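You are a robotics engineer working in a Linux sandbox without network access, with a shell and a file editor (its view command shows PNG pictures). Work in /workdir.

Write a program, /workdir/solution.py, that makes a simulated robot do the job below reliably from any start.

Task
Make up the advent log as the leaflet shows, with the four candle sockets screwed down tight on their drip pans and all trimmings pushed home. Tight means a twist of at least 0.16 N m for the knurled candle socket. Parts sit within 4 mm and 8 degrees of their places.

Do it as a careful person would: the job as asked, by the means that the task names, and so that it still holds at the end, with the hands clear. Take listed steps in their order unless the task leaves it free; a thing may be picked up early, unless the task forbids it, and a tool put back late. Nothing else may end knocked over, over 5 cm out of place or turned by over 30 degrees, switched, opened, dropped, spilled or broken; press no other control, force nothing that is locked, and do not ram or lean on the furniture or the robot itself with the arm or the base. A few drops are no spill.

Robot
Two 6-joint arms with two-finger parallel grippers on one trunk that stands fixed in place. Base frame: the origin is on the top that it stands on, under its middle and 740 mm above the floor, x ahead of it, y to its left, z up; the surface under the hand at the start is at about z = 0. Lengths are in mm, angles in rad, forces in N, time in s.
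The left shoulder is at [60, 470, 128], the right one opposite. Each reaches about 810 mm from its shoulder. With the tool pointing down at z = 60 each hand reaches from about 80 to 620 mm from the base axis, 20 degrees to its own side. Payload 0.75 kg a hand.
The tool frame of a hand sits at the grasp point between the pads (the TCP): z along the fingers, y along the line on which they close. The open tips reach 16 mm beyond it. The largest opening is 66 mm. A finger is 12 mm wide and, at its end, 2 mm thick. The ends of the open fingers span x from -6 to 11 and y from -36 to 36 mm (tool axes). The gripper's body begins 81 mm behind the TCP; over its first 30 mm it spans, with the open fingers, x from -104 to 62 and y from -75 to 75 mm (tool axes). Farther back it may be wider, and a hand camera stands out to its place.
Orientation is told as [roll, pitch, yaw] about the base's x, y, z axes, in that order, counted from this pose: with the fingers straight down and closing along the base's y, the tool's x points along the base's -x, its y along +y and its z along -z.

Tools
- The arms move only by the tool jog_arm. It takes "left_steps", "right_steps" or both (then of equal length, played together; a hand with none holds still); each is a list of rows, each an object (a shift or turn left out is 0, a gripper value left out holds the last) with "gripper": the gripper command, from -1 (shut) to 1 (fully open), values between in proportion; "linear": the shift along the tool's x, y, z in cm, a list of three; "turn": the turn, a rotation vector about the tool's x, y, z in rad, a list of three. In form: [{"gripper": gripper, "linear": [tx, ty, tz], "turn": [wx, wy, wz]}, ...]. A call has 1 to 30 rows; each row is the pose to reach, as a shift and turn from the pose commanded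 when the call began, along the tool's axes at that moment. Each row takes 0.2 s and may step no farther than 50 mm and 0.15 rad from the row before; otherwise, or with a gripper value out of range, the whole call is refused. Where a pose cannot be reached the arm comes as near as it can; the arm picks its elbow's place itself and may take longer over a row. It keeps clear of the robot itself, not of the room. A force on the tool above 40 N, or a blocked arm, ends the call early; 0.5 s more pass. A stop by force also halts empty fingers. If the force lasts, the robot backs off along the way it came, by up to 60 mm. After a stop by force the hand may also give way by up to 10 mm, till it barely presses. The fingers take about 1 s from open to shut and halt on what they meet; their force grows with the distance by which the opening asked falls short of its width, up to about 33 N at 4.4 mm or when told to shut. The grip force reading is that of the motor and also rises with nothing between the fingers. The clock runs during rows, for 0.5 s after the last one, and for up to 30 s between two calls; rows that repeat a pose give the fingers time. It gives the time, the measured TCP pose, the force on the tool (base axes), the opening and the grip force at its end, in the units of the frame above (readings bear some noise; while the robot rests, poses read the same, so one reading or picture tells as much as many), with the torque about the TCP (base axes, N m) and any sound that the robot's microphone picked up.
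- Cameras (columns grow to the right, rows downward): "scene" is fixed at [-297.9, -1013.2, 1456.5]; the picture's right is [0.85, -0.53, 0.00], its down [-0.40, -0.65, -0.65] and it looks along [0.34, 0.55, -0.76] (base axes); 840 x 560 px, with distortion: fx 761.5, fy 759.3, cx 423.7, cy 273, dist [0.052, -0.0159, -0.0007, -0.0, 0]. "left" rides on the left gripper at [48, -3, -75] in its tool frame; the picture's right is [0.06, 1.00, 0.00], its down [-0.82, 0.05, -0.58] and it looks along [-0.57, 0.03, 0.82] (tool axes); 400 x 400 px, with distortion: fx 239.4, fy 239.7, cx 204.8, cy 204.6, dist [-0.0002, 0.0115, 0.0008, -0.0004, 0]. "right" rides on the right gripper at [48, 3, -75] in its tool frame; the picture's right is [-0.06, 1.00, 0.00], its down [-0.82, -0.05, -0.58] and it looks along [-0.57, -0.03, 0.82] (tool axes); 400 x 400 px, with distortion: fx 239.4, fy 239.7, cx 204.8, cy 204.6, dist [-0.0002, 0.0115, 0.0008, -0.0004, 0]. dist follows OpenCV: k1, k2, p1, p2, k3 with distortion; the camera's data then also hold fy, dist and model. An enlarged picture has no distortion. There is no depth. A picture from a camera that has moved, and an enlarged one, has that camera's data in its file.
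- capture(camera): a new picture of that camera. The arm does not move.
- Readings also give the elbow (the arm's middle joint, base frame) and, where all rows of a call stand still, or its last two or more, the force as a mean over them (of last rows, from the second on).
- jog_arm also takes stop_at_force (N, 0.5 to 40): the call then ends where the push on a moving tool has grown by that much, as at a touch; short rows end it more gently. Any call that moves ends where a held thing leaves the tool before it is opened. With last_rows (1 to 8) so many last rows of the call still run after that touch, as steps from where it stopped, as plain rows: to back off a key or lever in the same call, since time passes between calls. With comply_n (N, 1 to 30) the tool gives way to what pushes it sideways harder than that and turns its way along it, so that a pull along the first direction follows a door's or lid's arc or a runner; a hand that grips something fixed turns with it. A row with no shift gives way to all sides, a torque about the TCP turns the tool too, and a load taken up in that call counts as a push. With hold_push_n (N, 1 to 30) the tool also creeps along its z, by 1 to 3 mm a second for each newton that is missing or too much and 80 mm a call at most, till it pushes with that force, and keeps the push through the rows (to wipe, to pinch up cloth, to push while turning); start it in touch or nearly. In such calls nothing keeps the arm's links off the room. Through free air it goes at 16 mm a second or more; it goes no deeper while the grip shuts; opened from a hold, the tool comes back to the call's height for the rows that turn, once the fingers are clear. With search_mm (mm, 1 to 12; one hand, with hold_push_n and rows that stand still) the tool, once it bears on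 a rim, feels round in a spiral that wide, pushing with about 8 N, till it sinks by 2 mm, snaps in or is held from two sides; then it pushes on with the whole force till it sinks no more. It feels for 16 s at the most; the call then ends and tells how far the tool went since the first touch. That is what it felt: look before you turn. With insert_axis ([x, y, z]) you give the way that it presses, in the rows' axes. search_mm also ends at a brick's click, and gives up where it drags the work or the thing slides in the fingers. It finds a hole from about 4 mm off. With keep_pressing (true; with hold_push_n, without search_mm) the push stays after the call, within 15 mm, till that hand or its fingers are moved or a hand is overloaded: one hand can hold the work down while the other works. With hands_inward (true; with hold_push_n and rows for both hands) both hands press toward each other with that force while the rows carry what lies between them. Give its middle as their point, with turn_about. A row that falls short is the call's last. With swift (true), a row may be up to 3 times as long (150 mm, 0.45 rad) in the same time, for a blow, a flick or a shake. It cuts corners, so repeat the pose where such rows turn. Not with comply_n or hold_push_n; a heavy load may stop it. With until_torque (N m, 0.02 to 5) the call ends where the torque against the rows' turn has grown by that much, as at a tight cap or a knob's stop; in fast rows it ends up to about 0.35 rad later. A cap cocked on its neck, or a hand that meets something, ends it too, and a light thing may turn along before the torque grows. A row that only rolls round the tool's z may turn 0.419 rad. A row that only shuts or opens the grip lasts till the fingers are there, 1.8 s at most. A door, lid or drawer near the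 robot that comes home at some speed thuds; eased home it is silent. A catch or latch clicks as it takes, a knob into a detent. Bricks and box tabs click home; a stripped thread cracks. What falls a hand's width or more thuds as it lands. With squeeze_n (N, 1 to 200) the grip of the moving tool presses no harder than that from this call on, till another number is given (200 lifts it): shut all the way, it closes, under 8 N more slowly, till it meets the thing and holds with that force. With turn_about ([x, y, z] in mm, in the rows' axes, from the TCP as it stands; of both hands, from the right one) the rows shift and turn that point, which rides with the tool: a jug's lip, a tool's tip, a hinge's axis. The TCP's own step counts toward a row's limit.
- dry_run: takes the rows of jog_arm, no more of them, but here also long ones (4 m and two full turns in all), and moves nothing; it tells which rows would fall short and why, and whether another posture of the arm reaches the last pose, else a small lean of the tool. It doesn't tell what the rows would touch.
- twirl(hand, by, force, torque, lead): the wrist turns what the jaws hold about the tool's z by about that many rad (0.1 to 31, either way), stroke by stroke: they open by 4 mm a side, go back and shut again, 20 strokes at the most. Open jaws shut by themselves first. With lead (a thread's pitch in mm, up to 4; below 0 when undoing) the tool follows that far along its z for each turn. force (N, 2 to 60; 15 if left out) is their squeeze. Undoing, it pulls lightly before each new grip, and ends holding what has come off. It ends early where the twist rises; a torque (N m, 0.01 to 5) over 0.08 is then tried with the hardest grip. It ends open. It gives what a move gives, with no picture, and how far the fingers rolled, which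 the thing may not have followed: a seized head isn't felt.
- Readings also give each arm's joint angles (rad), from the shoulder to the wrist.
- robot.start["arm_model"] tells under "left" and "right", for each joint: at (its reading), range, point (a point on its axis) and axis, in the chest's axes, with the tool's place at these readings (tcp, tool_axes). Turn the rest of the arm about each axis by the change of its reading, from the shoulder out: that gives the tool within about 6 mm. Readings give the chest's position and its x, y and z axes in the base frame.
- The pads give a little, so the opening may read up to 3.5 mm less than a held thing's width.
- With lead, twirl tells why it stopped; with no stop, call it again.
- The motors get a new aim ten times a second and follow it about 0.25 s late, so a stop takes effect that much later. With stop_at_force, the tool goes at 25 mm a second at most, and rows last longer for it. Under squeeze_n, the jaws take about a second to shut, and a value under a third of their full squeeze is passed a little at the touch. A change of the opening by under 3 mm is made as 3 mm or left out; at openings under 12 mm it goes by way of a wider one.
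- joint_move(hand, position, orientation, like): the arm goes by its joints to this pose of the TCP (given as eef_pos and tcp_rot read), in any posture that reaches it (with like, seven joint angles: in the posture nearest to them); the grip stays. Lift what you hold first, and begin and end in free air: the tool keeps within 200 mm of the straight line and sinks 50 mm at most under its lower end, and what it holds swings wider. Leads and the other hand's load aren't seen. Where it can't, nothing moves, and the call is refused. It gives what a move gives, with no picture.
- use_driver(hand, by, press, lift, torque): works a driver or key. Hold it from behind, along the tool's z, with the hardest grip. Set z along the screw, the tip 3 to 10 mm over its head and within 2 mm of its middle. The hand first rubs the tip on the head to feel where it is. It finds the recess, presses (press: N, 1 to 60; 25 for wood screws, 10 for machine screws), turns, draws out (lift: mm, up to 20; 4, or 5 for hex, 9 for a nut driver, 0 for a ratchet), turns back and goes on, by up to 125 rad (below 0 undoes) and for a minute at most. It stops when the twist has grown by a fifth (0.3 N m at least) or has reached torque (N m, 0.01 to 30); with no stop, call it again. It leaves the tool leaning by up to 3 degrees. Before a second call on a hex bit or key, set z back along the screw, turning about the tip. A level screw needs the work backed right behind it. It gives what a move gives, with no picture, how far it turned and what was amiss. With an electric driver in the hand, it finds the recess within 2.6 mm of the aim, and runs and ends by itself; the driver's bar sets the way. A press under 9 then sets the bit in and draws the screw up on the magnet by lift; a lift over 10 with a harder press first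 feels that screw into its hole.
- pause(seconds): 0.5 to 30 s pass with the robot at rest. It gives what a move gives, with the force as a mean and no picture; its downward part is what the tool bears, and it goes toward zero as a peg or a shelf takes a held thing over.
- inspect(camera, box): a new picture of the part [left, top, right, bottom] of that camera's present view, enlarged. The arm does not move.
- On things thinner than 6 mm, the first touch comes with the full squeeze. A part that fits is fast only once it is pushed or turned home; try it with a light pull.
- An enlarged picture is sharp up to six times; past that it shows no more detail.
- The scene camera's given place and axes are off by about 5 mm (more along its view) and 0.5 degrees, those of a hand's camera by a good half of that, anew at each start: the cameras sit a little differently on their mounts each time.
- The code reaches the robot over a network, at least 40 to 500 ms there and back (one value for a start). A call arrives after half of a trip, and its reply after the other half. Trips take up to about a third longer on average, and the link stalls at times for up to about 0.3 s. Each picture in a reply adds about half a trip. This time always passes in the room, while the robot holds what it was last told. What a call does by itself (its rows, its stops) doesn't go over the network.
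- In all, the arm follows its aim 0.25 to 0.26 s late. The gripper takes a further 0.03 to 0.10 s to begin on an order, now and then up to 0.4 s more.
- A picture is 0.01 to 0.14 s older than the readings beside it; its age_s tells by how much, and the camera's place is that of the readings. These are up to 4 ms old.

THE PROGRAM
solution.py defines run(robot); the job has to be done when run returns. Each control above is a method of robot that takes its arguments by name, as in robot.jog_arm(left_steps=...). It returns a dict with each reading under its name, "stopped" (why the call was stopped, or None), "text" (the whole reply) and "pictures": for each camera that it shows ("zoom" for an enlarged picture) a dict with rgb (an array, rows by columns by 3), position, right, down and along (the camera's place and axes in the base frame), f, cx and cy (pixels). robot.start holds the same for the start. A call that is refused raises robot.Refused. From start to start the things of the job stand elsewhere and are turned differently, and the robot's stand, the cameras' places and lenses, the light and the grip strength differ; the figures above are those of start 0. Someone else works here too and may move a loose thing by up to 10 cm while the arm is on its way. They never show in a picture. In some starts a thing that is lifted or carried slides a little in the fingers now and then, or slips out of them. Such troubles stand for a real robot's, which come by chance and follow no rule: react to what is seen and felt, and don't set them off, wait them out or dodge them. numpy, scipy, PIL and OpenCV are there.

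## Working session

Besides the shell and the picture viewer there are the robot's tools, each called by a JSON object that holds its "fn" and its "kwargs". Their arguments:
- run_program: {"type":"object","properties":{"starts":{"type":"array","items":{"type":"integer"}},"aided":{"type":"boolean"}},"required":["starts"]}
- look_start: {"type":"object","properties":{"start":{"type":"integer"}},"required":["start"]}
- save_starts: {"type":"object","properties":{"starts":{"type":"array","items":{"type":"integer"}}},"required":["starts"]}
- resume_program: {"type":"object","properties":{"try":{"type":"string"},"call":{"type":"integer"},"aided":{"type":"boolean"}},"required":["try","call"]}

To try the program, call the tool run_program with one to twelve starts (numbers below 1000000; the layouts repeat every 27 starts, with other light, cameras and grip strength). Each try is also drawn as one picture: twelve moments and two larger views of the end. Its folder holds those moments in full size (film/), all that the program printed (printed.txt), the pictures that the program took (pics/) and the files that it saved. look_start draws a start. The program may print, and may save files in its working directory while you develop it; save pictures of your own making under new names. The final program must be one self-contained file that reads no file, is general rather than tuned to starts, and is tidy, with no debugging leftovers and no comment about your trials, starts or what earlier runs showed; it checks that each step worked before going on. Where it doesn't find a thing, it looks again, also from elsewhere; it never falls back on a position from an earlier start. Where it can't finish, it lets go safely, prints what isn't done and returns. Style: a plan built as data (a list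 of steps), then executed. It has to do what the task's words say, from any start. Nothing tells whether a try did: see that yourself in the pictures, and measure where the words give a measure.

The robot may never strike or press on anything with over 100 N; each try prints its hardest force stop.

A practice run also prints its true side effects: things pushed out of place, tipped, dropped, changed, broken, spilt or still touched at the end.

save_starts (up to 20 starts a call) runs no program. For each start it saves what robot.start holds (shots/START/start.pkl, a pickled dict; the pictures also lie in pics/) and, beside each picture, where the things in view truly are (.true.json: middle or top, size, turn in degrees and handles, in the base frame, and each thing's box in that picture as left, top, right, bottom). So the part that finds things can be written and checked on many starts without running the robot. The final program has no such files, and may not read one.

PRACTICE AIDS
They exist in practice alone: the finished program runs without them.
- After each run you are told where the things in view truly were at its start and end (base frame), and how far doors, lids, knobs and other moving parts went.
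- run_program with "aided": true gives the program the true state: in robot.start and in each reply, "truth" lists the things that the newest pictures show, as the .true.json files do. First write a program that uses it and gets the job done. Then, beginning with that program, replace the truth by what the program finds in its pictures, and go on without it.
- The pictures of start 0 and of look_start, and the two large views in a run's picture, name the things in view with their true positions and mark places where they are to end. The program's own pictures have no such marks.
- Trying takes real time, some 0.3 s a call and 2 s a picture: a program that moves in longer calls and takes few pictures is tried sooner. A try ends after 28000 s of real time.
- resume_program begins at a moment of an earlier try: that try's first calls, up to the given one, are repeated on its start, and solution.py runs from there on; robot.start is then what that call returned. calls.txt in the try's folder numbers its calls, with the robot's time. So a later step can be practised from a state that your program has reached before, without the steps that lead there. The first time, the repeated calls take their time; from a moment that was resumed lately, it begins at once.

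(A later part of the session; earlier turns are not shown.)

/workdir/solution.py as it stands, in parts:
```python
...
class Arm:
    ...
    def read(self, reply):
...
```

```bash
cd /workdir && ls && wc -l src/*.py && cat full.py && cat build.py && cat show.sh && free -m
```

```text
__pycache__
bak
build.py
cal0.pkl
cal0.py
cal1.py
cal2.pkl
cal2.py
d.pkl
d1.py
devtools.py
ed.py
fake.py
fing.py
fit0.pkl
fr.py
full.py
holes.pkl
k1.py
k2.py
k3.py
k4.py
k5.py
k6.py
k7.py
k8.py
kin.py
lib.py
lib2.py
mont.py
obs.pkl
p1.py
pics
pl.py
replay.py
rp.py
runs
self.pkl
sh.py
shots
show.py
show.sh
solution.py
src
st.py
start0
sv.py
t.py
t10.py
t11.py
t12.py
t2.py
t3.py
t4.py
t5.py
t6.py
t7.py
t8.py
t9.py
tl.sh
tr.py
v
vis0.py
x1.py
x2.py
x2b.py
x3.py
x3b.py
x4.py
xc.py
y1.py
y2.py
y3.py
y4.py
y5.py
   181 src/a_geometry.py
   110 src/b_solids.py
   255 src/c_arm.py
   113 src/d_calib.py
   115 src/e1_parts.py
   182 src/e2_fit.py
   134 src/e3_survey.py
   132 src/f_motion.py
   129 src/g_world.py
   217 src/h_grasp.py
   256 src/i_eyes.py
   333 src/j_work.py
    29 src/k_plan.py
  2186 total
def dev(robot):
    w=Worker(robot);w.calibrate();w.survey()
    for title,jobs in PLAN:
        left=w.fit_all(jobs)
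        print(title,'%ds'%robot.t,'LEFT '+str([(k.name,x,y) for k,x,y in left]) if left else 'ok')
    w.recover()
    print('calls',robot.n,'troubles',sum('TROUBLE' in s for s in SAID))
import glob,sys
parts=sorted(glob.glob('/workdir/src/*.py'))
lib=''.join(open(p).read() for p in parts)
tools=open('/workdir/devtools.py').read()
open('/workdir/lib.py','w').write(lib+'\n\n'+tools.replace('def run(','def dev_run('))
if len(sys.argv)>1:
    open('/workdir/solution.py','w').write(lib.replace('def run(','def real_run(')+'\n\n'+tools+'\n\n'+open(sys.argv[1]).read())
else:
    import re
    lib=re.sub(r'; self\.robot\.note\(.*?\) #dev',' #dev',lib)
    open('/workdir/solution.py','w').write(''.join(l for l in lib.splitlines(True) if not l.rstrip().endswith('#dev')))
#!/bin/bash
awk -v a=$2 -v b=$3 '$1>=a && $1<=b' /workdir/runs/$1/log.txt | grep -v " reg \|stroke\|  over\|roll stop" | cut -c1-${4:-175}
               total        used        free      shared  buff/cache   available
Mem:            3984         297        3763          13          95        3687
Swap:              0           0           0
```

```bash
cd /workdir && cat src/j_work.py
```

```text
# ------------------------------------------------------------------ working

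HOVER = 9.0
ROUNDS, TRIES, TURNS = 3, 8, 10
TIGHT = 2.5
LIGHT_SQUEEZE = 10
PUSH = 25
TWIST = 0.28
ASIDE = np.r_[np.zeros((3, 3)), 1.2 * dome([0], 5)[[0, 2, 4, 1, 3]]]
WIGGLE = dome([0], 8)
PADS = frame(position=(FINGER_MIDDLE, 0, 7))


class Worker(Looker):
    """Picks the parts and puts them in their places."""

    def fit_all(self, jobs):
        """Do jobs whose order is free, and come back to those that fail; gives those that are left.

        Parts that lie close beside the log go first, before others stand in their way.
        """
        for _ in range(ROUNDS):
            waiting, jobs = list(jobs), []
            while waiting:
                job = min(waiting, key=lambda job: min(map(self.world.elbow_room, self.world.loose(job[0])), default=np.inf))
                waiting.remove(job)
                if not self.fit_part(*job):
                    jobs.append(job)
        return jobs

    def fit_part(self, kind, x, y):
        """Bring a part of this kind to its place on the log, in as many hops as it takes; tells whether it is there."""
        say('JOB', kind.name, x, y) #dev
        part, failed, fastened = None, [], False
        for _ in range(TRIES):
            try:
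                if part not in self.world.parts:
                    part, failed, fastened = self.choose(kind, self.world.home(kind, x, y)), [], False
                if not self.sight(part):
                    self.search(kind, part.middle)
                    continue
                goal = self.world.home(kind, x, y)
                say(' home?', part.foot + Z * part.bias - goal.point, 'tilt %.1f' % np.degrees(part.tilt)) if fastened else 0 #dev
                if fastened and goal.holds(part, 6.0) and abs(goal.misalignment(part)) < 0.1:
                    part.home = True
                    return True
                if self.world.is_taken(goal, part):
                    return False
                hop, fastened = plan_hop(self.arms, self.world, part, goal, failed), False
                stroke = plan_stroke(self.arms, self.world, part) if not hop or hop.pick.cost > TIGHT else None
                if stroke:
                    say(' hop stroke', stroke.arm.name, stroke.shift) #dev
                    self.push_out(part, stroke)
                elif hop:
                    say(' hop', hop.arm.name, 'pitch %.0f w %.0f cost %.1f+%.1f' % (np.degrees(grasps_of(kind).pitches[hop.grasp]), grasps_of(kind).widths[hop.grasp], hop.pick.cost, hop.place.cost), hop.site.point, hop.site.tilt, 'final' * hop.site.final) #dev
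                    failed.append(hop)
                    self.make_hop(part, hop, goal.holds(part, goal.entry - 3))
                    failed, fastened = [], hop.site.final
                else:
                    say(' NO HOP') #dev
                    part.stuck += 1
                    return False
            except Trouble as why:
                say(' TROUBLE', why) #dev
                self.recover()
        return False

    def push_out(self, part, stroke):
        """Push a part along the table with the shut fingers, to where it can be taken."""
        arm = stroke.arm
        self.robot.tag = 'stroke ' + part.kind.name #dev
        self.park(arm.partner)
        arm.width = arm.fingers(0)
        self.come_to(arm, shifted(stroke.first, Z * 40), stroke.q)
        arm.glide(stroke.first, step=4.0, free=False, stop_at_force=18)
        arm.glide(stroke.last, step=5.0, free=False, stop_at_force=25)
        part.pose = shifted(part.pose, stroke.shift)
        arm.withdraw(Z * 80, Z * 50, Z * 25)
        self.park(arm)
        arm.fingers(OPEN)

    def make_hop(self, part, hop, seated):
        """Take a part to a site and, if that is its last one, fasten it. What is seated already is not lifted."""
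        arm, site = hop.arm, hop.site
        self.grasp(part, hop)
        if not (seated and site.final):
            self.lift(arm)
            self.place(arm, site, hop.place)
        try:
            self.robot.tag = 'place ' + part.kind.name #dev
            if site.final and part.kind is SOCKET:
                self.screw(arm)
            elif site.final and part.kind is not PAN:
                self.push_home(arm, site)
        finally:
            self.let_go(arm, hop.place.opening)
            part.pose = shifted(hop.place.pose, site.point)
        self.park(arm.partner)

    def choose(self, kind, goal):
        if not self.world.loose(kind):
            self.search(kind)
        if not self.world.loose(kind):
            raise Trouble(f"no {kind.name} to be seen")
        return min(self.world.loose(kind), key=lambda part: (
            not goal.holds(part, 30.0), self.world.elbow_room(part), norm(part.middle - goal.point)))

    def grasp(self, part, hop):
        """Look at a part from just before it, and close the fingers on it."""
        arm, kind, grasps = hop.arm, part.kind, grasps_of(part.kind)
        self.robot.tag = 'pick ' + kind.name #dev
        planned = Part(kind, shifted(hop.pick.pose, Z * part.bias))
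        tool, back = planned.pose @ grasps.tools[hop.grasp], frame(position=-Z * BACK_OFF)
        self.park(arm.partner)
        arm.fingers(hop.pick.opening)
        self.come_to(arm, tool @ back, hop.pick.q)
        view = arm.look(planned.middle, 60)
        scene = view, in_the_way(view, planned.middle, self.world.solids(part))
        seen = fit(planned, [scene], (7, 5, 3, 2, 1.5), (5, 5, 1.5, 1e-3, 1e-3, 0.05), 1.5, 0.2)
        shift = seen.middle - planned.middle
        say('  pre', shift, 'q %.2f' % seen.quality, 'bias %.1f' % part.bias); self.robot.note([view], seen) #dev
        if seen.quality < 0.6 * LEAST_QUALITY[kind]:
            raise Trouble(f"the {kind.name} is not where it was")
        tool = seen.pose @ grasps.tools[hop.grasp]
        arm.glide(tool @ frame(position=-Z * 22))
        arm.glide(tool, step=4.0, free=False, stop_at_force=18)
        miss = arm.pose[:3, 3] - tool[:3, 3]
        arm.relax()
        arm.width = width = grasps.widths[hop.grasp]
        soft = kind is FLOWER and grasps.best[hop.grasp]
        gap = arm.fingers(0, LIGHT_SQUEEZE if soft else FULL_SQUEEZE)
        say('  grip miss', miss, 'gap', gap, 'of', width, 'F', arm.force) #dev
        if not (width - 6 if grasps.best[hop.grasp] and not soft else 0.4 * width) < gap < width + 5:
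            raise Trouble(f"the fingers missed the {kind.name}")
        arm.held, arm.grip = part, inverse(arm.pose) @ seen.pose
        arm.grip[1, 3] = inverse(grasps.tools[hop.grasp])[1, 3]

    def lift(self, arm):
        start = arm.pose
        arm.glide(shifted(start, Z * 26), step=4.0, free=False)
        say('  lifted', arm.pose[:3, 3] - start[:3, 3], 'gap', arm.gap, 'F', arm.force) #dev
        arm.glide(shifted(start, Z * 65), free=False)
        self.feel(arm)

    def feel(self, arm):
        """Make sure by the opening that the part is still in the fingers."""
        if arm.gap < 0.3 * arm.width:
            name, arm.held = arm.held.kind.name, None
            raise Trouble(f"the {name} has slipped out of the fingers")

    def observe(self, arm, site):
        """Have the other hand look how the held part stands to the site; gives by how much that is news (mm)."""
        part, world = arm.held, self.world
        self.robot.tag = 'observe ' + part.kind.name #dev
        arm.relax()
        marks = [part.middle] if part.kind is PAN else [site.mouth + Z * 3, site.mouth + Z * 14]
        elevations = (42, 33, 52, 25) if part.kind is PAN else (27, 20, 35, 44, 52)
        views = list(self.look_twice(arm.partner, site.mouth + Z * 20, elevations, 85, marks, [part], 210))
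        pans = [other for other in world.parts if other.kind is PAN and norm(other.foot - site.point) < 25]
        if part.kind is CANDLE and pans:
            marks = [pan_in(view, pans[0], self.obstacles(arm.partner, pans[0])) for view in views]
        else:
            marks = [holes_in(view, world.holes(part), self.obstacles(arm.partner)) for view in views]
        change = self.register(views, marks, site.mouth)
        if site.mouth[2] > LOG_HEIGHT / 2:
            site.point = apply(change, site.point)
        part.pose = arm.pose @ arm.grip
        scenes = []
        for view in views:
            view.pose = arm.pose @ inverse(view.partner) @ view.pose
            scenes.append((view, in_the_way(view, part.middle, self.obstacles(arm.partner, part))))
        self.feel(arm)
        seen = self.fit_held(arm, scenes, (0,) if part.kind is CANDLE and part.foot[2] < site.mouth[2] else (0, -7, 7))
        say('  observe', brief(seen), 'foot change', seen.foot - part.foot, 'axis change %.1f' % np.degrees(angle_between(seen.axis, part.axis)), 'at', seen.foot - site.mouth); self.robot.note(views, seen) #dev
        news = norm(seen.foot - part.foot) + 40 * angle_between(seen.axis, part.axis)
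        arm.grip, part.pose = inverse(arm.pose) @ seen.pose, seen.pose
        return news

    def fit_held(self, arm, scenes, slides):
        """Fit the held part, which may have swivelled or slid between the pads."""
        kind, axes, tries = arm.held.kind, arm.pose[:3, :3], []
        for angle, slide in itertools.product(rad([0, -12, 12, -26, 26, -42, 42]), slides):
            grip = PADS @ frame(turn(Y * angle)) @ inverse(PADS) @ arm.grip @ frame(position=Z * slide)
            part = fit(Part(kind, arm.pose @ grip), scenes, (6, 4, 3, 2), (5, 2, 5, 0.07, 0.15, 0.07), 2.0, 0.5, axes)
            tries.append((part.score - 4 * abs(angle) - 0.15 * abs(slide), part))
        best = max(tries, key=lambda entry: entry[0])[1]
        return fit(best, scenes, (2, 1.5, 1.2, 1.2), (3, 2, 3, 0.04, 0.06, 0.04), 1.0, 0.3, axes)

    def place(self, arm, site, stance):
        def tool(height, aside=0.0):
            """The tool's pose with the part's foot so high over the mouth."""
            return shifted(stance.pose, site.mouth + Z * height + aside) @ inverse(arm.grip)

        self.come_to(arm, tool(HOVER + 5), stance.q)
        self.feel(arm)
        if site.tilt:
            arm.glide(tool(-3), step=2.0, free=False)
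        else:
            self.enter(arm, site, tool)

    def enter(self, arm, site, tool):
        """Line the held part up over the site and lower it until it is seen to have gone in."""
        part = arm.held
        for aside in ASIDE:
            for _ in range(3):
                if self.observe(arm, site) < 8:
                    break
                self.check_room(arm, tool(HOVER))
                arm.glide(tool(HOVER + 10), tool(HOVER))
            self.robot.tag = 'place ' + part.kind.name #dev
            self.check_room(arm, tool(-site.entry))
            for _ in range(5):
                arm.glide(tool(HOVER + 4, aside), tool(3.0, aside), step=3.0)
                say('  over', part.foot - site.mouth - aside) #dev
                if norm((part.foot - site.mouth - aside)[:2]) < (0.8 if site.entry else 3):
                    break
            if not site.entry:
                arm.glide(tool(-3, aside), step=1.5, free=False)
                return
            spiral = [tool(-3 - i / 6, aside + WIGGLE[i % 8] * min(2.5, 1 + i / 4)) for i in range(16)]
            arm.glide(tool(-3, aside), *spiral, tool(-6, aside), step=1.2, free=False)
            say('  probe', aside, part.foot - site.mouth, 'F', arm.force, 'gap', arm.gap) #dev
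            if part.kind is not SOCKET and (part.foot - site.mouth)[2] < -3.5:
                arm.glide(tool(-10, (part.foot - site.mouth) * (1, 1, 0)), step=1.5, free=False)
                say('  deeper', part.foot - site.mouth, 'F', arm.force, 'gap', arm.gap) #dev
            self.feel(arm)
            self.observe(arm, site)
            x, y, z = part.foot - site.mouth
            if math.hypot(x, y) < (6 if part.kind in TRIMMINGS else 3) and z < {PAN: -7, SOCKET: -3}.get(part.kind, -5):
                return
            arm.glide(shifted(arm.pose, Z * (HOVER + 3 - z)), step=3.0, free=False)
        raise Trouble(f"the {part.kind.name} finds no way in")

    def check_room(self, arm, tool):
        q = arm.chain.solve(tool, arm.true_angles())
        if not (arm.chain.within_limits(q, 0.03) and room_for(arm, q, self.world.solids(arm.held))[0] > -4):
            raise Trouble(f"the {arm.held.kind.name} sits too askew in the fingers")

    def push_home(self, arm, site):
        """Push the held part down, harder and harder, until it sinks no more."""
        part, force = arm.held, 8
        if part.kind is FLOWER:
            arm.fingers(0)
        upright = turn(Z * site.misalignment(part)) @ turn_onto(part.axis, Z) @ part.pose[:3, :3]
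        for _ in range(10):
            start = part.foot.copy()
            try:
                arm.press(frame(upright, (*site.point[:2], start[2] - 3)) @ inverse(arm.grip), start, force)
            except Trouble:
                say('  press stopped', extra(arm.reply)) #dev
                if force < PUSH / 2:
                    raise
                return
            sunk = (start - part.foot)[2]
            say('  press', force, part.foot - site.point, 'F', arm.force, 'gap', arm.gap, 'click' * ('click' in arm.reply['text'])) #dev
            if (sunk < 1 and arm.force[2] > PUSH - 3) or norm(arm.force) > 30 or (part.foot - site.point)[2] < -3:
                return
            force += np.clip(PUSH - arm.force[2], -3, 7) * (sunk < 3)

    def screw(self, arm):
        """Run a socket down its thread, stroke by stroke, until it takes the twist."""
        arm.relax()
        self.park(arm.partner)
        low, high, stops = arm.chain.low[5] + 0.3, arm.chain.high[5] - 0.8, 0
        p0 = arm.pose[:3, 3] #dev
        for _ in range(TURNS):
            if not arm.roll_to(high, 0.12, until_torque=0.1):
                twist, stops = self.tighten(arm), stops + 1
                if twist > TWIST - 0.03 * stops:
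                    return
            say('  stroke', 'T %.2f' % arm.twist, arm.pose[:3, 3] - p0, 'gap', arm.gap) #dev
            if stops > 3:
                break
            arm.fingers(arm.width + 10)
            arm.roll_to(low)
            if abs(arm.fingers(0) - arm.width) > 5:
                raise Trouble("the fingers have lost the socket")
        raise Trouble("the socket does not get tight")

    def tighten(self, arm):
        """Turn on in small steps until the twist is reached or the pads roll off; gives the highest twist."""
        start, twists = arm.pose[:3, 3], [0.0, 0.0]
        for _ in range(12):
            arm.roll_to(arm.aim[5] + 0.02)
            twists.append(arm.twist)
            twist = np.convolve(twists, np.ones(3) / 3).max()
            if twist > TWIST or norm(arm.pose[:3, 3] - start) > 2.5:
                break
        say('  tighten', np.array(twists[2:]) * 100, arm.pose[:3, 3] - start, 'gap', arm.gap, 'CRACK' * ('crack' in arm.reply['text'])) #dev
        arm.relax()
        return twist

    def let_go(self, arm, opening):
        arm.relax()
        arm.held = None
        arm.fingers(opening)
        back = -arm.pose[:3, 2] * BACK_OFF
        arm.withdraw(back, (back + Z * BACK_OFF) / 2, Z * BACK_OFF, back / 2, Z * BACK_OFF / 2)

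    def put_down(self, arm):
        """Lay what an arm holds on a free spot of the table, as low as the grip lets it."""
        part, solids = arm.held, self.obstacles(arm)
        arm.withdraw(Z * 40, Z * 20)
        leans = frame(turn(np.outer(rad([0, -20, 20, -35, 35, -50, 50]), Y)) @ DOWN)
        tools = (SPINS[::2, None] @ leans).reshape(-1, 4, 4)
        balls = np.r_[hand_balls(arm.gap + 14), load_of(arm)]
        lowest = (apply(tools, balls[:, :3])[..., 2] - balls[:, 3]).min(1)
        middles = apply(tools @ arm.grip, part.kind.middle)
        spots = np.array([[x, y, 0] for x in (180, 220) for y in range(-160, 201, 40)], float)
        shifts = spots[:, None] - middles * (1, 1, 0) + np.outer(1 - lowest, Z)
        tools = shifted(tools, shifts).reshape(-1, 4, 4)
        index, q = solve_all(arm, tools, 0.2)
        cost = apply(tools[index] @ arm.grip, part.kind.middle)[:, 2] / 10 + awkwardness(q)
        best = first_clear(arm, q, cost, [solid for solid in solids if solid is not TABLE], 25, load=load_of(arm))
        if best is not None:
            self.come_to(arm, shifted(tools[index[best]], Z * 15), q[best])
            arm.glide(shifted(tools[index[best]], -Z * 2), step=3.0, free=False)
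        self.let_go(arm, min(OPEN, arm.gap + 14))

    def recover(self):
        """After a mishap: empty the hands gently and take them out of the way."""
        for arm in sorted(self.arms, key=lambda arm: arm.pose[2, 3] < 200 and arm.gap < OPEN - 3):
            try:
                if arm.held:
                    self.put_down(arm)
                elif arm.pose[2, 3] < 200 and arm.gap < OPEN - 3:
                    self.let_go(arm, min(OPEN, max(arm.gap, arm.width) + 14))
                self.park(arm)
            except Trouble as why:
                say(' RECOVER', why) #dev
                continue
```

```bash
cd /workdir && cat src/k_plan.py src/h_grasp.py
```

```text
# --------------------------------------------------------------------- plan

BACK_ROW = [(TREE, 50, 100), (STAR, 50, 0), (TREE, 50, -100)]
FRONT_ROW = [(BAUBLE, -50, 178), (CONE, -50, 100), (FLOWER, -50, 0), (CONE, -50, -100), (BAUBLE, -50, -178)]

# The leaflet's steps, each with its jobs: a kind of part and its place on the log.
PLAN = [
    ("lay the drip pans over the studs", [(PAN, x, y) for x, y, _ in STUDS]),
    ("screw the sockets down tight", [(SOCKET, x, y) for x, y, _ in STUDS]),
    ("push the trimmings home", BACK_ROW + FRONT_ROW),
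    ("stand the candles in the sockets", [(CANDLE, x, y) for x, y, _ in STUDS]),
]


def run(robot):
    worker, steps = Worker(robot), list(PLAN)
    try:
        worker.calibrate()
        worker.survey()
        while steps:
            left = worker.fit_all(steps[0][1])
            if left:
                raise Trouble("not in place: " + ", ".join(f"{kind.name} at ({x:.0f}, {y:.0f})" for kind, x, y in left))
            steps.pop(0)
    except Trouble as why:
        print(f"Stopped; {why}. Not done: {'; '.join(title for title, _ in steps)}.")
    worker.recover()


# ----------------------------------------------------------------- grasping

FINGER_MIDDLE = 3.0
SPINS = frame(turn(np.outer(np.arange(32) * np.pi / 16, Z)))
BACK_OFF = 60.0


@dataclass
class Grasps:
    """Ways to hold one kind of part: tool poses in its axes, with their widths, pitches and costs."""
    tools: np.ndarray
    widths: np.ndarray
    pitches: np.ndarray
    costs: np.ndarray
    best: np.ndarray


@functools.cache
def grasps_of(kind):
    rows, depths = [], ((7.5, 0.1), (11, 0.25), (3, 0))
    pitches = rad(np.r_[np.arange(-112.5, 113, 7.5), np.outer((-1, 1), (125, 137, 150, 165)).ravel(), 180])
    for grip in kind.grips:
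        for skew, spin in itertools.product(rad(grip.skews), rad(grip.spins)):
            plain = not skew and spin == rad(grip.spins[0])
            for pitch, (depth, cost) in itertools.product(pitches if plain else rad(np.r_[-135:-44:15, 45:136:15]),
                                                          depths[:None if plain else 2]):
                middle = 0.0 if kind is SOCKET and abs(pitch) < 0.01 else FINGER_MIDDLE
                facing = turn(Z * spin) @ turn(X * skew) @ turn(Y * pitch) @ DOWN
                tool = frame(facing, Z * grip.height) @ frame(position=(-middle, 0, -depth))
                shut, wide = hand_balls(grip.width + 3), hand_balls(grip.width + 6)
                way = tool @ frame(position=np.outer((-10, -20, -35), Z))
                if min(clearance(apply(tool, shut[:, :3])[None], shut[:, 3], kind.solids)[0],
                       clearance(apply(way, wide[:, :3]), wide[:, 3], kind.solids).min()) > 0:
                    rows.append((tool, grip.width, pitch, grip.cost + cost + 0.35 * abs(pitch) + 0.1 * (not plain),
                                 not grip.cost))
    return Grasps(*map(np.array, zip(*rows)))


def resting_poses(part):
    """A part's pose, and those that look the same."""
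    if part.kind is STAR:
        return part.pose @ SPINS[::16]
    level = unit(np.cross(Z, part.axis)) if part.tilt > 0.02 else unit(np.cross(part.axis, X))
    return frame(np.stack([np.cross(level, part.axis), level, part.axis], 1), part.foot) @ SPINS


def site_poses(kind, site):
    if site.tilt:
        poses = frame(turn(Y * site.tilt)) @ frame(turn(Z * np.pi / 2 * (kind is STAR))) @ SPINS[::16]
        poses = shifted(poses, -apply(poses[0], kind.middle) * (1, 1, 0) + Z * (1 - apply(poses[0], kind.corners)[:, 2].min()))
        return shifted((SPINS[::2, None] @ poses).reshape(-1, 4, 4), site.point)
    return frame(turn(Z * site.yaw), site.point) @ SPINS[::16 if site.final and kind is STAR else 1]


def awkwardness(q):
    """The cost of a posture: stretched, near a singular wrist or near the limits."""
    return (1.5 * ramp(q[:, 2], 1.0, 0.4) ** 2 + 0.6 * ramp(np.abs(q[:, 4]), 0.7, 0.25) + 0.15 * np.abs(q[:, 3])
            + 0.02 * np.abs(q[:, 5]))


@dataclass
class Stance:
    """An arm at a part: the cost, the joint angles, the part's pose (from the site, if any) and how wide the fingers open."""
    cost: float
    q: np.ndarray
    pose: np.ndarray
    opening: float


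def stances(arm, kind, poses, allowed, solids, origin, failed):
    """For each allowed grasp that the arm can take on one of the poses, the best stance; `failed` hops are shunned."""
    grasps = grasps_of(kind)
    k, j = (index.ravel() for index in np.meshgrid(np.arange(len(poses)), np.flatnonzero(allowed)))
    tools = poses[k] @ grasps.tools[j]
    steep = np.flatnonzero((tools[:, 2, 2] < 0.02) & (np.abs(tools[:, 2, 1]) < 0.65))
    index, q = solve_all(arm, tools[steep], 0.12)
    index = steep[index]
    back = frame(position=-Z * BACK_OFF)
    for way in (tools @ back, shifted(tools, Z * 70)):
        far = arm.chain.solve(way[index], q)
        good = arm.chain.within_limits(far, 0.08) & (far[:, 2] > 0.35) & (np.abs(far - q).max(1) < 0.9)
        index, q = index[good], q[good]
    tools, k, j = tools[index], k[index], j[index]
    solids = [solid for solid in solids if solid.distance(poses[0, :3, 3]) < 260]
    cost = awkwardness(q) + 0.25 * (1 + tools[:, 2, 2]) + 0.8 * np.abs(tools[:, 2, 1])
    for stance in (stance for hop in failed if hop.arm is arm for stance in (hop.pick, hop.place)):
        cost += 0.7 * ramp(effort(q, stance.q), 0.7, 0.2)

    def room(chosen, gaps, moved):
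        points = apply(moved, hand_balls(0)[:, :3])
        points += moved[:, None, :3, 1] * FINGER_SIDES[:, None] * gaps[:, None, None] / 2
        return clearance(points, hand_balls(0)[:, 3], solids, 10.0) if chosen.any() else np.zeros(0)

    best = {}
    for margin, penalty in ((7.0, 0.0), (4.5, 0.25), (2.5, 0.7)):
        gaps = np.minimum(grasps.widths[j] + 2 * margin, OPEN)
        known = np.array([best[i].cost if i in best else np.inf for i in range(len(grasps.costs))])
        alive, least = cost + penalty < known[j], np.full(len(j), 10.0)
        for moved, spare in ((tools, -7), (shifted(tools, Z * 7), 0), (shifted(tools, Z * 35), 0),
                             (tools @ frame(position=-Z * 25), 0), (tools @ back, 4)):
            gap = room(alive, gaps[alive], moved[alive])
            least[alive] = np.minimum(least[alive], np.where(gap > 0.3, 10, 3 + 1.5 * gap) if spare < 0 else gap - spare)
            alive &= least > -1.5
        total = cost + penalty + 0.7 * (1 - least / 10) ** 2 + 0.8 * ramp(least, 3, -1.5) * 2
        for i in np.flatnonzero(alive):
            if j[i] not in best or total[i] < best[j[i]].cost:
                best[j[i]] = Stance(total[i], q[i], shifted(poses[k[i]], -origin), gaps[i])
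    return best


@dataclass
class Hop:
    """One pick and place."""
    cost: float
    arm: Arm
    grasp: int
    pick: Stance
    place: Stance
    site: Site


STEEPEST = {PAN: 0.3, SOCKET: 0.01, CANDLE: 0.8}


def plan_hop(arms, world, part, goal, failed=()):
    """The next hop on a part's best way to its goal, or None."""
    kind, solids, grasps = part.kind, world.solids(part), grasps_of(part.kind)
    numbers = np.arange(len(grasps.costs))
    costs = grasps.costs + sum(0.4 * (grasps.widths == grasps.widths[hop.grasp]) for hop in failed)

    def options(poses, allowed, origin=0.0):
        return {arm: stances(arm, kind, poses, np.isin(numbers, list(allowed[arm])), solids, origin, failed)
                for arm in arms}

    def join(picks, places, site):
        hops = [Hop(costs[j] + picks[arm][j].cost + places[arm][j].cost + site.cost,
                    arm, j, picks[arm][j], places[arm][j], site)
                for arm in arms for j in picks[arm] if j in places[arm]]
        return min(hops, key=lambda hop: hop.cost, default=None)

    def lower(site):
        return 1.0 + site.cost + norm((site.point - goal.point)[:2]) / 500 + 2.6 * (site.tilt > 0)

    final = numbers[grasps.best & (np.abs(grasps.pitches) < STEEPEST.get(kind, 0.55))]
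    starts = options(resting_poses(part), dict.fromkeys(arms, numbers))
    ends = options(site_poses(kind, goal), dict.fromkeys(arms, final), goal.point)
    best = join(starts, ends, goal)
    if best and goal.holds(part, goal.entry - 3):
        return best
    least = best.cost if best else np.inf
    floor = min((costs[j] + stance.cost for arm in arms for j, stance in starts[arm].items()), default=np.inf)
    for site in sorted(world.stands(part, goal), key=lower):
        if lower(site) + floor + 0.6 >= least:
            break
        poses = site_poses(kind, site)
        first = join(starts, options(poses, starts, site.point), site)
        if first is None:
            continue
        second = None if site.tilt else join(options(poses, ends), ends, goal)
        total = lower(site) - site.cost + first.cost + (second.cost if second else 0.4 if site.tilt else 2.5)
        if total < least:
            best, least = first, total
    return best


@dataclass
class Stroke:
    """A stroke of the shut fingers that pushes a part along the table by `shift`."""
    arm: Arm
    q: np.ndarray
    first: np.ndarray
    last: np.ndarray
    shift: np.ndarray


def ways_out(world, part, solids):
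    """The shifts by which a part can slide over the table into the open, the best first."""
    corners = apply(part.pose, part.kind.corners)
    shifts = (dome([0]) @ world.log[:3, :3].T)[:, None] * np.arange(10, 181, 10.0)[:, None]
    least = min(clearance(corners[None] + Z * 3, 0.0, solids)[0], -1) - 2
    free = clearance(corners + Z * 3 + shifts[..., None, :], 0.0, solids).reshape(shifts.shape[:2]) > least
    ends = np.array([part.foot, part.middle]) + shifts[..., None, :]
    room = clearance(ends, 0.0, [solid for solid in solids if solid is not TABLE], 50.0).reshape(free.shape)
    cost = norm(shifts) / 150 - room / 15 + 2 * ramp(ends[..., 1, 0], 480, 650) + 2 * ramp(ends[..., 1, 0], 170, 70)
    cost[~np.logical_and.accumulate(free, 1) | (norm(shifts) < 35) | (corners[:, 2].min() > 6)] = np.inf
    return [shifts[i, cost[i].argmin()] for i in np.argsort(cost.min(1)) if np.isfinite(cost[i].min())]


def plan_stroke(arms, world, part):
    """A stroke that brings a part out of a tight spot, or None."""
    solids, balls = world.solids(part), hand_balls(0)
    leans = [turn_onto(Z, up) for up in np.r_[[Z], dome((75, 60, 45), 8)]]
    for shift in ways_out(world, part, solids):
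        way = unit(shift)
        facings = (frame(leans)[:, None] @ SPINS[::4] @ frame(turn_onto(X, way) @ DOWN)).reshape(-1, 4, 4)
        tips = np.array([part.middle - back * way + aside * np.cross(Z, way) - down * Z for back, aside, down
                         in itertools.product((30, 45, 60, 75), (0, -6, 6), (2, 8))])
        backs = np.repeat((part.middle - tips) @ way, len(facings))
        first = (shifted(facings, tips[:, None]) @ frame(position=(-FINGER_MIDDLE, 0, -16))).reshape(-1, 4, 4)
        last = shifted(first, np.outer(backs - part.kind.size + norm(shift), way))
        room = clearance(apply(first, balls[:, :3]), balls[:, 3], part.solids, 10.0) - 2
        along = [first + share * (last - first) for share in (0, 1, 0.5, 0.25, 0.75, 0.12, 0.38, 0.62, 0.88)]
        for tools in along + [shifted(end, Z * rise) for end in (first, last) for rise in (20, 50)]:
            alive = np.flatnonzero(room > 0.5)
            room[alive] = np.minimum(room[alive], clearance(apply(tools[alive], balls[:, :3]), balls[:, 3], solids))
        choices, alive = [], np.flatnonzero(room > 0.5)
        for arm in arms:
            index, q = solve_all(arm, first[alive], 0.15)
            index, far = alive[index], arm.chain.solve(last[alive[index]], q)
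            good = arm.chain.within_limits(far, 0.12) & (far[:, 2] > 0.4) & (np.abs(far - q).max(1) < 1.0)
            cost = awkwardness(q) + awkwardness(far) + 1 + first[index, 2, 2] + backs[index] / 100 + 2 / room[index]
            choices += [(cost[i], Stroke(arm, q[i], first[index[i]], last[index[i]], shift)) for i in np.flatnonzero(good)]
        if choices:
            return min(choices, key=lambda choice: choice[0])[1]
    return None
```

```bash
cd /workdir && python3 build.py full.py && python3 -c "import ast;ast.parse(open('solution.py').read())" && cat devtools.py && cat src/i_eyes.py
```

```text
import os, pickle, resource, time, traceback
np.set_printoptions(precision=1,suppress=True,linewidth=170)
class Rec:
    def __init__(self,robot):
        self.r=robot;self.start=robot.start;self.Refused=robot.Refused;self.log=[];self.tag=None;self.n=0;self.truth=robot.start.get('truth');self.t=0;self.notes=[];REC.append(self)
    def __getattr__(self,name):
        def f(**k):
            self.n+=1
            try: r=getattr(self.r,name)(**k)
            except self.Refused as e: self.log.append((name,k,str(e),self.tag,self.n));say('REFUSED',name,e);raise
            slim={a:b for a,b in r.items() if a!='truth' or self.n%1==0 and name=='inspect'}
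            if r.get('pictures'):
                os.makedirs('raw',exist_ok=True);slim['pictures']={c:dict(p,rgb='raw/%d%s.png'%(self.n,c)) for c,p in r['pictures'].items()}
                for c,p in r['pictures'].items(): cv2.imwrite(slim['pictures'][c]['rgb'],np.asarray(p['rgb']),[16,1])
            self.log.append((name,k,slim,self.tag,self.n));self.truth=r.get('truth',self.truth);self.t=r.get('time_s',self.t);return r
        return f
    def note(self,views,*parts):
        for v in views:
            im=np.ascontiguousarray(v.rgb[...,::-1]).copy()
            for p in parts:
                for u in outline(p.kind,p.pose,v,[],2.5)[1]: cv2.circle(im,np.round(u*8).astype(int),6,(0,255,0),-1,cv2.LINE_AA,3)
            self.notes.append((self.n,self.tag,cv2.imencode('.jpg',im,[1,80])[1]))
    def save(self): pickle.dump((self.start,self.log),open('rec.pkl','wb'));pickle.dump(self.notes,open('notes.pkl','wb'));pickle.dump((self.start,SNAPS),open('snaps.pkl','wb'))
def run(robot):
    robot=Rec(robot);t=time.time()
    try: dev(robot)
    except BaseException: print(traceback.format_exc()[-1200:])
    robot.save();open('log.txt','w').write('\n'.join(SAID));print('real %.0f s, cpu %.0f, %d MB'%(time.time()-t,time.process_time(),resource.getrusage(0).ru_maxrss/1024))
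SAID=[];REC=[]
def say(*a): SAID.append(('%d %ds '%(REC[0].n,REC[0].t) if REC else '')+' '.join(str(x) for x in a))
def brief(p): return '%s %s t%.0f q%.2f'%(p.kind.name,p.middle,np.degrees(p.tilt),p.quality)
def extra(r): return str(r['stopped'])+' | '+' '.join(l for l in r['text'].split('\n') if not l.startswith(('left_','right_','chest','time_s','truth','left joints','right joints')))[:400]
SNAPS=[];WORKER=[]
def snap(label):
    if WORKER:
        w=WORKER[0];P=w.world.parts
        SNAPS.append(dict(n=REC[0].n,label=label,log=w.world.log,fix=[f.pose for f in w.world.fixtures.values()],cal=w.calibration.values,
          parts=[(p.kind.name,p.pose.copy(),p.quality,p.bias,bool(p.home)) for p in P],
          arms=[(a.q.copy(),a.gap,P.index(a.held) if a.held in P else None,a.grip,a.grey) for a in w.arms]))
_say=say
def say(*a):
    _say(*a)
    if a and isinstance(a[0],str) and a[0].strip() in('hop','TROUBLE','NO HOP','JOB','observe','RECOVER'): snap(SAID[-1])
def rgb_of(path,p):
    return cv2.imread(path+'/'+p['rgb']) if isinstance(p['rgb'],str) else p['rgb']


# ------------------------------------------------------- looking and moving

LEAST_QUALITY = {PAN: 0.25, SOCKET: 0.25, CANDLE: 0.22, TREE: 0.17, STAR: 0.25, CONE: 0.13, BAUBLE: 0.25, FLOWER: 0.17}

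# For the left arm, with y counted from the log's middle: eye, point on the log, the picture's top, its rise.
CALIBRATION_VIEWS = (
    ((375, 90, 390), (375, 0), (0, -1), 0.0), ((330, 170, 330), (375, 60), (0.5, -1), 0.0),
    ((300, 100, 340), (375, 40), (1, 0), 0.35), ((260, 40, 300), (375, 30), (-1, 0), 0.35),
    ((400, 230, 300), (375, 40), (0, 1), 0.0), ((370, 150, 260), (375, 100), (-1, -0.6), 0.3),
    ((200, 130, 220), (375, 80), (-1, 0.4), 0.3), ((420, 300, 240), (375, 100), (-0.3, 1), 0.1),
    ((230, 120, 190), (375, 100), (1, 0), 0.3))
SURVEY_POINTS = ((170, 50), (140, 250), (220, 430), (450, 460), (630, 420), (660, 230), (570, 270), (460, 290),
                 (470, 70), (310, 190), (300, 370))


def misses_in(view, points, pixels):
    """How far pixels lie from where the points should show, in mm across the line of sight."""
    depths = apply(inverse(view.pose), points.reshape(-1, 3))[:, 2].reshape(points.shape[:-1] + (1,))
    return (pixels - view.project(points)) * depths / view.f


def holes_in(view, holes, solids):
    """Which of the holes a picture shows, and at which pixels."""
    eye = view.pose[:3, 3]
    dots = dark_dots(view, norm(view.on_level(np.full(2, len(view.rgb) / 2), LOG_HEIGHT) - eye))
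    if len(dots):
        dots = dots[~hidden(view.on_level(dots, LOG_HEIGHT + 2), eye, solids)]
    misses = misses_in(view, holes[:, None], dots)
    hole, dot = np.nonzero(norm(misses) < 25)
    if len(hole):
        misses = misses[hole, dot]
        agreeing = norm(misses[:, None] - misses) < 4
        good = agreeing[np.argmax(agreeing.sum(1) - norm(misses) / 15)]
        hole, dot = hole[good], dot[good]
    return holes[hole], dots[dot]


def pan_in(view, pan, solids):
    """The middle of a pan, and the pixel at which a picture shows it."""
    scenes, axes = [(view, in_the_way(view, pan.middle, solids))], view.pose[:3, :3]
    tries = [fit(Part(PAN, shifted(pan.pose, axes @ shift)), scenes, (7, 5, 3, 2, 1.5, 1.2),
                 (8, 8, 1, 1e-3, 1e-3, 1e-3), 1.5, 0.05, axes) for shift in np.r_[[np.zeros(3)], 7 * dome([0], 4)]]
    seen = max(tries, key=lambda part: part.score)
    say('   pan q %.2f' % seen.quality, seen.foot - pan.foot); REC[0].note([view], seen) #dev
    count = int(seen.quality > 0.22)
    return pan.middle[None][:count], view.project(seen.middle[None])[:count]


class Looker:
    """Moves the arms through free air, and keeps the world up to date with what their cameras see."""

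    def __init__(self, robot):
        self.robot = robot; WORKER[:] = [self] #dev
        self.arms = left, right = [Arm(robot, name) for name in SIDES]
        left.partner, right.partner = right, left
        self.calibration = Calibration(self.arms)
        self.world = World(self.calibration.log)
        self.survey_views, self.refuted = [], []

    def obstacles(self, arm, *without):
        return self.world.solids(arm.held, *without) + arm_solids(arm.partner)

    def move(self, arm, q):
        for point in route(arm, q, self.obstacles(arm), load_of(arm)):
            if effort(point, arm.true_angles()) > 0.05:
                arm.swing(point)

    def park(self, arm):
        self.move(arm, arm.chain.solve(frame(DOWN, (250, 470 * arm.side, 300))))

    def come_to(self, arm, tool, like):
        """Go to a pose among the things by way of a roomy one above it."""
        q = [like]
        for height in range(0, 101, 10):
            above = arm.chain.solve(shifted(tool, Z * height), q[-1])
            if not arm.chain.within_limits(above, 0.04) or (height and np.abs(above - q[-1]).max() > 0.3):
                break
            q.append(above)
        if len(q) < 2:
            raise Trouble(f"the {arm.name} arm cannot reach there")
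        q = np.array(q[min(2, len(q) - 1):])
        self.move(arm, q[np.argmax(room_for(arm, q, self.obstacles(arm), load=load_of(arm), limit=24.0))])
        arm.glide(tool)

    def nearest_arm(self, point):
        return min(self.arms, key=lambda arm: norm(arm.chain.shoulder - point))

    def clear_views(self, arm, target, elevations, distance, marks=None, without=()):
        """The best clear posture for each place from which the camera sees the target: angles, lines, costs."""
        q, eyes = viewpoints(arm, target, dome(elevations), distance * np.array([0.85, 1.0, 1.25, 1.55]),
                             self.obstacles(arm, *without), marks)
        cost = (1.5 * np.abs(np.log(norm(eyes - target) / distance)) + 0.12 * effort(q, arm.true_angles())
                + 1.5 * ramp(q[:, 2], 0.85, 0.4) ** 2)
        order = np.argsort(cost)[:900]
        order = order[room_for(arm, q[order], self.obstacles(arm), limit=23.0) >= 22]
        cost[order] += 0.02 * (60 - room_for(arm, q[order], arm_solids(arm.partner), limit=60.0))
        order = order[np.argsort(cost[order])]
        lines = unit(eyes[order] - target)
        first = np.unique(lines.round(2) + 0.0, axis=0, return_index=True)[1]
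        return q[order[first]], lines[first], cost[order[first]]

    def look_down(self, arm, targets, wishes):
        """A picture of each target that can be seen, from about the direction that is wished for."""
        views = []
        for target, wish in zip(*np.broadcast_arrays(targets, wishes)):
            q, lines, cost = self.clear_views(arm, target, (88, 75, 62, 50, 38), 320)
            if len(q):
                with contextlib.suppress(Trouble):
                    self.move(arm, q[np.argmin(cost + 3 * angle_between(lines, wish))])
                    views.append(arm.look())
        return views

    def look_twice(self, arm, target, elevations, radius, marks=None, without=(), distance=190):
        """Two enlarged pictures of a place from well apart; the first elevation is the best."""
        q, lines, cost = self.clear_views(arm, target, elevations, distance, marks, without)
        if not len(q):
            raise Trouble(f"the {arm.name} arm finds no place to look from")
        cost = cost + 1.2 * np.abs(np.arcsin(lines[:, 2]) - rad(elevations[0]))
        apart = norm(np.cross(lines[:, None], lines))
        pairs = 1.02 * cost[:, None] + cost + 1 / (apart + 0.02) + 0.1 * effort(q[:, None], q)
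        for i in np.unravel_index(np.argmin(pairs), pairs.shape):
            self.move(arm, q[i])
            view = arm.look(target, radius)
            view.partner = arm.partner.pose
            yield view

    def register(self, views, marks, near):
        """Follow the log by the marks that pictures show, then shift each picture to agree with it at `near`.

        `marks` holds points of the log and their pixels for each picture. Gives the log's change of pose.
        """
        def change_of(values):
            return flat(*(near[:2] + values[:2]), values[2]) @ flat(*-near[:2], 0)

        def misses(values):
            return [misses_in(view, apply(change_of(values), points), pixels) for view, (points, pixels) in zip(views, marks)]

        values = least_squares(lambda values: np.r_[np.concatenate(misses(values)).ravel(), values / (10, 10, 0.01)],
                               np.zeros(3), loss="soft_l1").x
        if norm(values * (1, 1, 150)) < 2:
            values = np.zeros(3)
        say('   reg', values[:2], '%.2f' % np.degrees(values[2]), [m.round(1).tolist() for m in misses(values)]) #dev
        for view, (points, _), miss in zip(views, marks, misses(values)):
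            if len(points):
                view.pose = shifted(view.pose, -view.pose[:3, :2] @ np.average(miss, 0, 1 / (900 + norm(points - near) ** 2)))
        self.world.move_log(change_of(values))
        return change_of(values)

    def calibrate(self):
        """Learn each arm's errors, and where the log lies, from pictures of the log's holes."""
        for arm in self.arms:
            self.park(arm)
        for arm in self.arms:
            self.robot.tag = 'cal' #dev
            mirror, views, used = np.array([1, arm.side, 1]), [], 0
            for eye, point, top, rise in CALIBRATION_VIEWS:
                middle = Y * self.calibration.log[1, 3]
                camera = camera_pose(eye * mirror + middle, (*point, LOG_HEIGHT) * mirror + middle, (*top, 0) * mirror, rise)
                q = arm.chain.solve(shifted(camera, np.outer((0, 25, 50), Y * arm.side)) @ inverse(arm.mount))
                q = q[arm.chain.within_limits(q, 0.03)]
                if len(q):
                    self.move(arm, q[0])
                    views.append(arm.look())
                    used += self.calibration.add(views[-1]) > 0
                    self.world.log = self.calibration.log
            self.park(arm)
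            say(arm.name, 'cal', used, np.degrees(arm.zero), arm.mount[:3, 3] - arm.told_mount[:3, 3]) #dev
            if used < 5:
                raise Trouble(f"the {arm.name} camera did not find the log")
            arm.grey = grey_of(views)
            self.survey_views += views

    def scan(self, lean=0.0):
        """Pictures of the whole table, from above or leaning so much toward the robot."""
        views = []
        for arm in self.arms:
            targets = [(x, arm.side * y + self.world.log[1, 3], 10) for x, y in SURVEY_POINTS]
            views += self.look_down(arm, targets, Z - lean * X)
            self.park(arm)
        return views

    def survey(self):
        """Find the boards, the leaflet and all the parts."""
        self.robot.tag = 'survey' #dev
        views = self.scan()
        for view in views:
            self.calibration.add(view)
        views, self.survey_views = views + self.survey_views, []
        for view in views:
            view.place()
            materials(view, view.pose[2, 3])
        for arm in self.arms:
            arm.grey = grey_of([view for view in views if view.arm is arm])
        world, y = self.world, self.calibration.log[1, 3]
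        world.log = self.calibration.log
        world.fixtures = {kind: find_fixture(kind, x, y + side, views)
                          for kind, x, side in ((LEFT_BOARD, 364, 345), (RIGHT_BOARD, 364, -323), (LEAFLET, 528, 0))}
        say('log', world.log[:3, 3], np.degrees(world.log[1, 0]), [(f.foot, round(f.quality, 2)) for f in world.fixtures.values()]) #dev
        self.take_stock(STOCK, views, (400, y), (350, 540))

    def take_stock(self, kinds, views, centre, reach):
        """Add to the world whichever missing parts of these kinds the pictures show."""
        world = self.world
        known = [part for part in world.parts if part.sure]
        found = find_parts(kinds, views, world.fixed(), known, centre, reach)
        for part in found:
            world.settle(part)
        world.parts = sift(found + [part for part in world.parts if not part.sure], known, self.refuted)
        [say(' found', brief(part), 's%.0f' % part.score) for part in found if part in world.parts] #dev

    def search(self, kind, near=None):
        """Look for a missing part: about where it was last seen, then all over the table."""
        self.robot.tag = 'search' #dev
        before = sum(part.kind is kind for part in self.world.parts)
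        kinds = [other for other in STOCK if other.colour == kind.colour
                 and sum(part.sure and part.kind is other for part in self.world.parts) < STOCK[other]]
        if near is not None:
            arm = self.nearest_arm(near)
            self.park(arm.partner)
            views = self.look_down(arm, near * (1, 1, 0) + Z * 45 + 60 * dome([0], 4), Z + 0.35 * dome([0], 4))
            self.take_stock(kinds, views, near[:2], (180, 180))
        for lean in (0.0, 0.6):
            if sum(part.kind is kind for part in self.world.parts) == before:
                for arm in self.arms:
                    self.park(arm)
                self.take_stock(kinds, self.scan(lean), (400, self.world.log[1, 3]), (350, 540))

    def strike_off(self, part):
        self.world.parts.remove(part)
        self.refuted += [part] * (not part.sure)

    def sight(self, part):
        """Look closely at a part and note how it lies, or strike it off; tells whether it is there."""
        self.robot.tag = 'sight ' + part.kind.name #dev
        arm = self.nearest_arm(part.middle)
        self.park(arm.partner)
        elevations = (48, 35, 62, 75, 88) if part.middle[2] > 40 else (60, 35, 48, 75, 88)
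        try:
            views = list(self.look_twice(arm, part.middle, elevations, 75, without=[part]))
        except Trouble:
            if not part.sure:
                self.strike_off(part)
            raise
        solids = self.world.solids(part)
        scenes = [(view, in_the_way(view, part.middle, solids + arm_solids(arm.partner))) for view in views]
        seen = max(refine(part, scenes, (8, 6, 4, 3, 2, 1.5)), recognise(part.kind, part.middle, scenes, solids),
                   key=lambda part: credit(part, solids))
        say(' sight', brief(part), '->', brief(seen)); self.robot.note(views, seen) #dev
        if seen.quality < LEAST_QUALITY[part.kind]:
            self.strike_off(part)
            return False
        part.pose, part.quality, part.sure = seen.pose, seen.quality, True
        self.world.settle(part)
        return True
```

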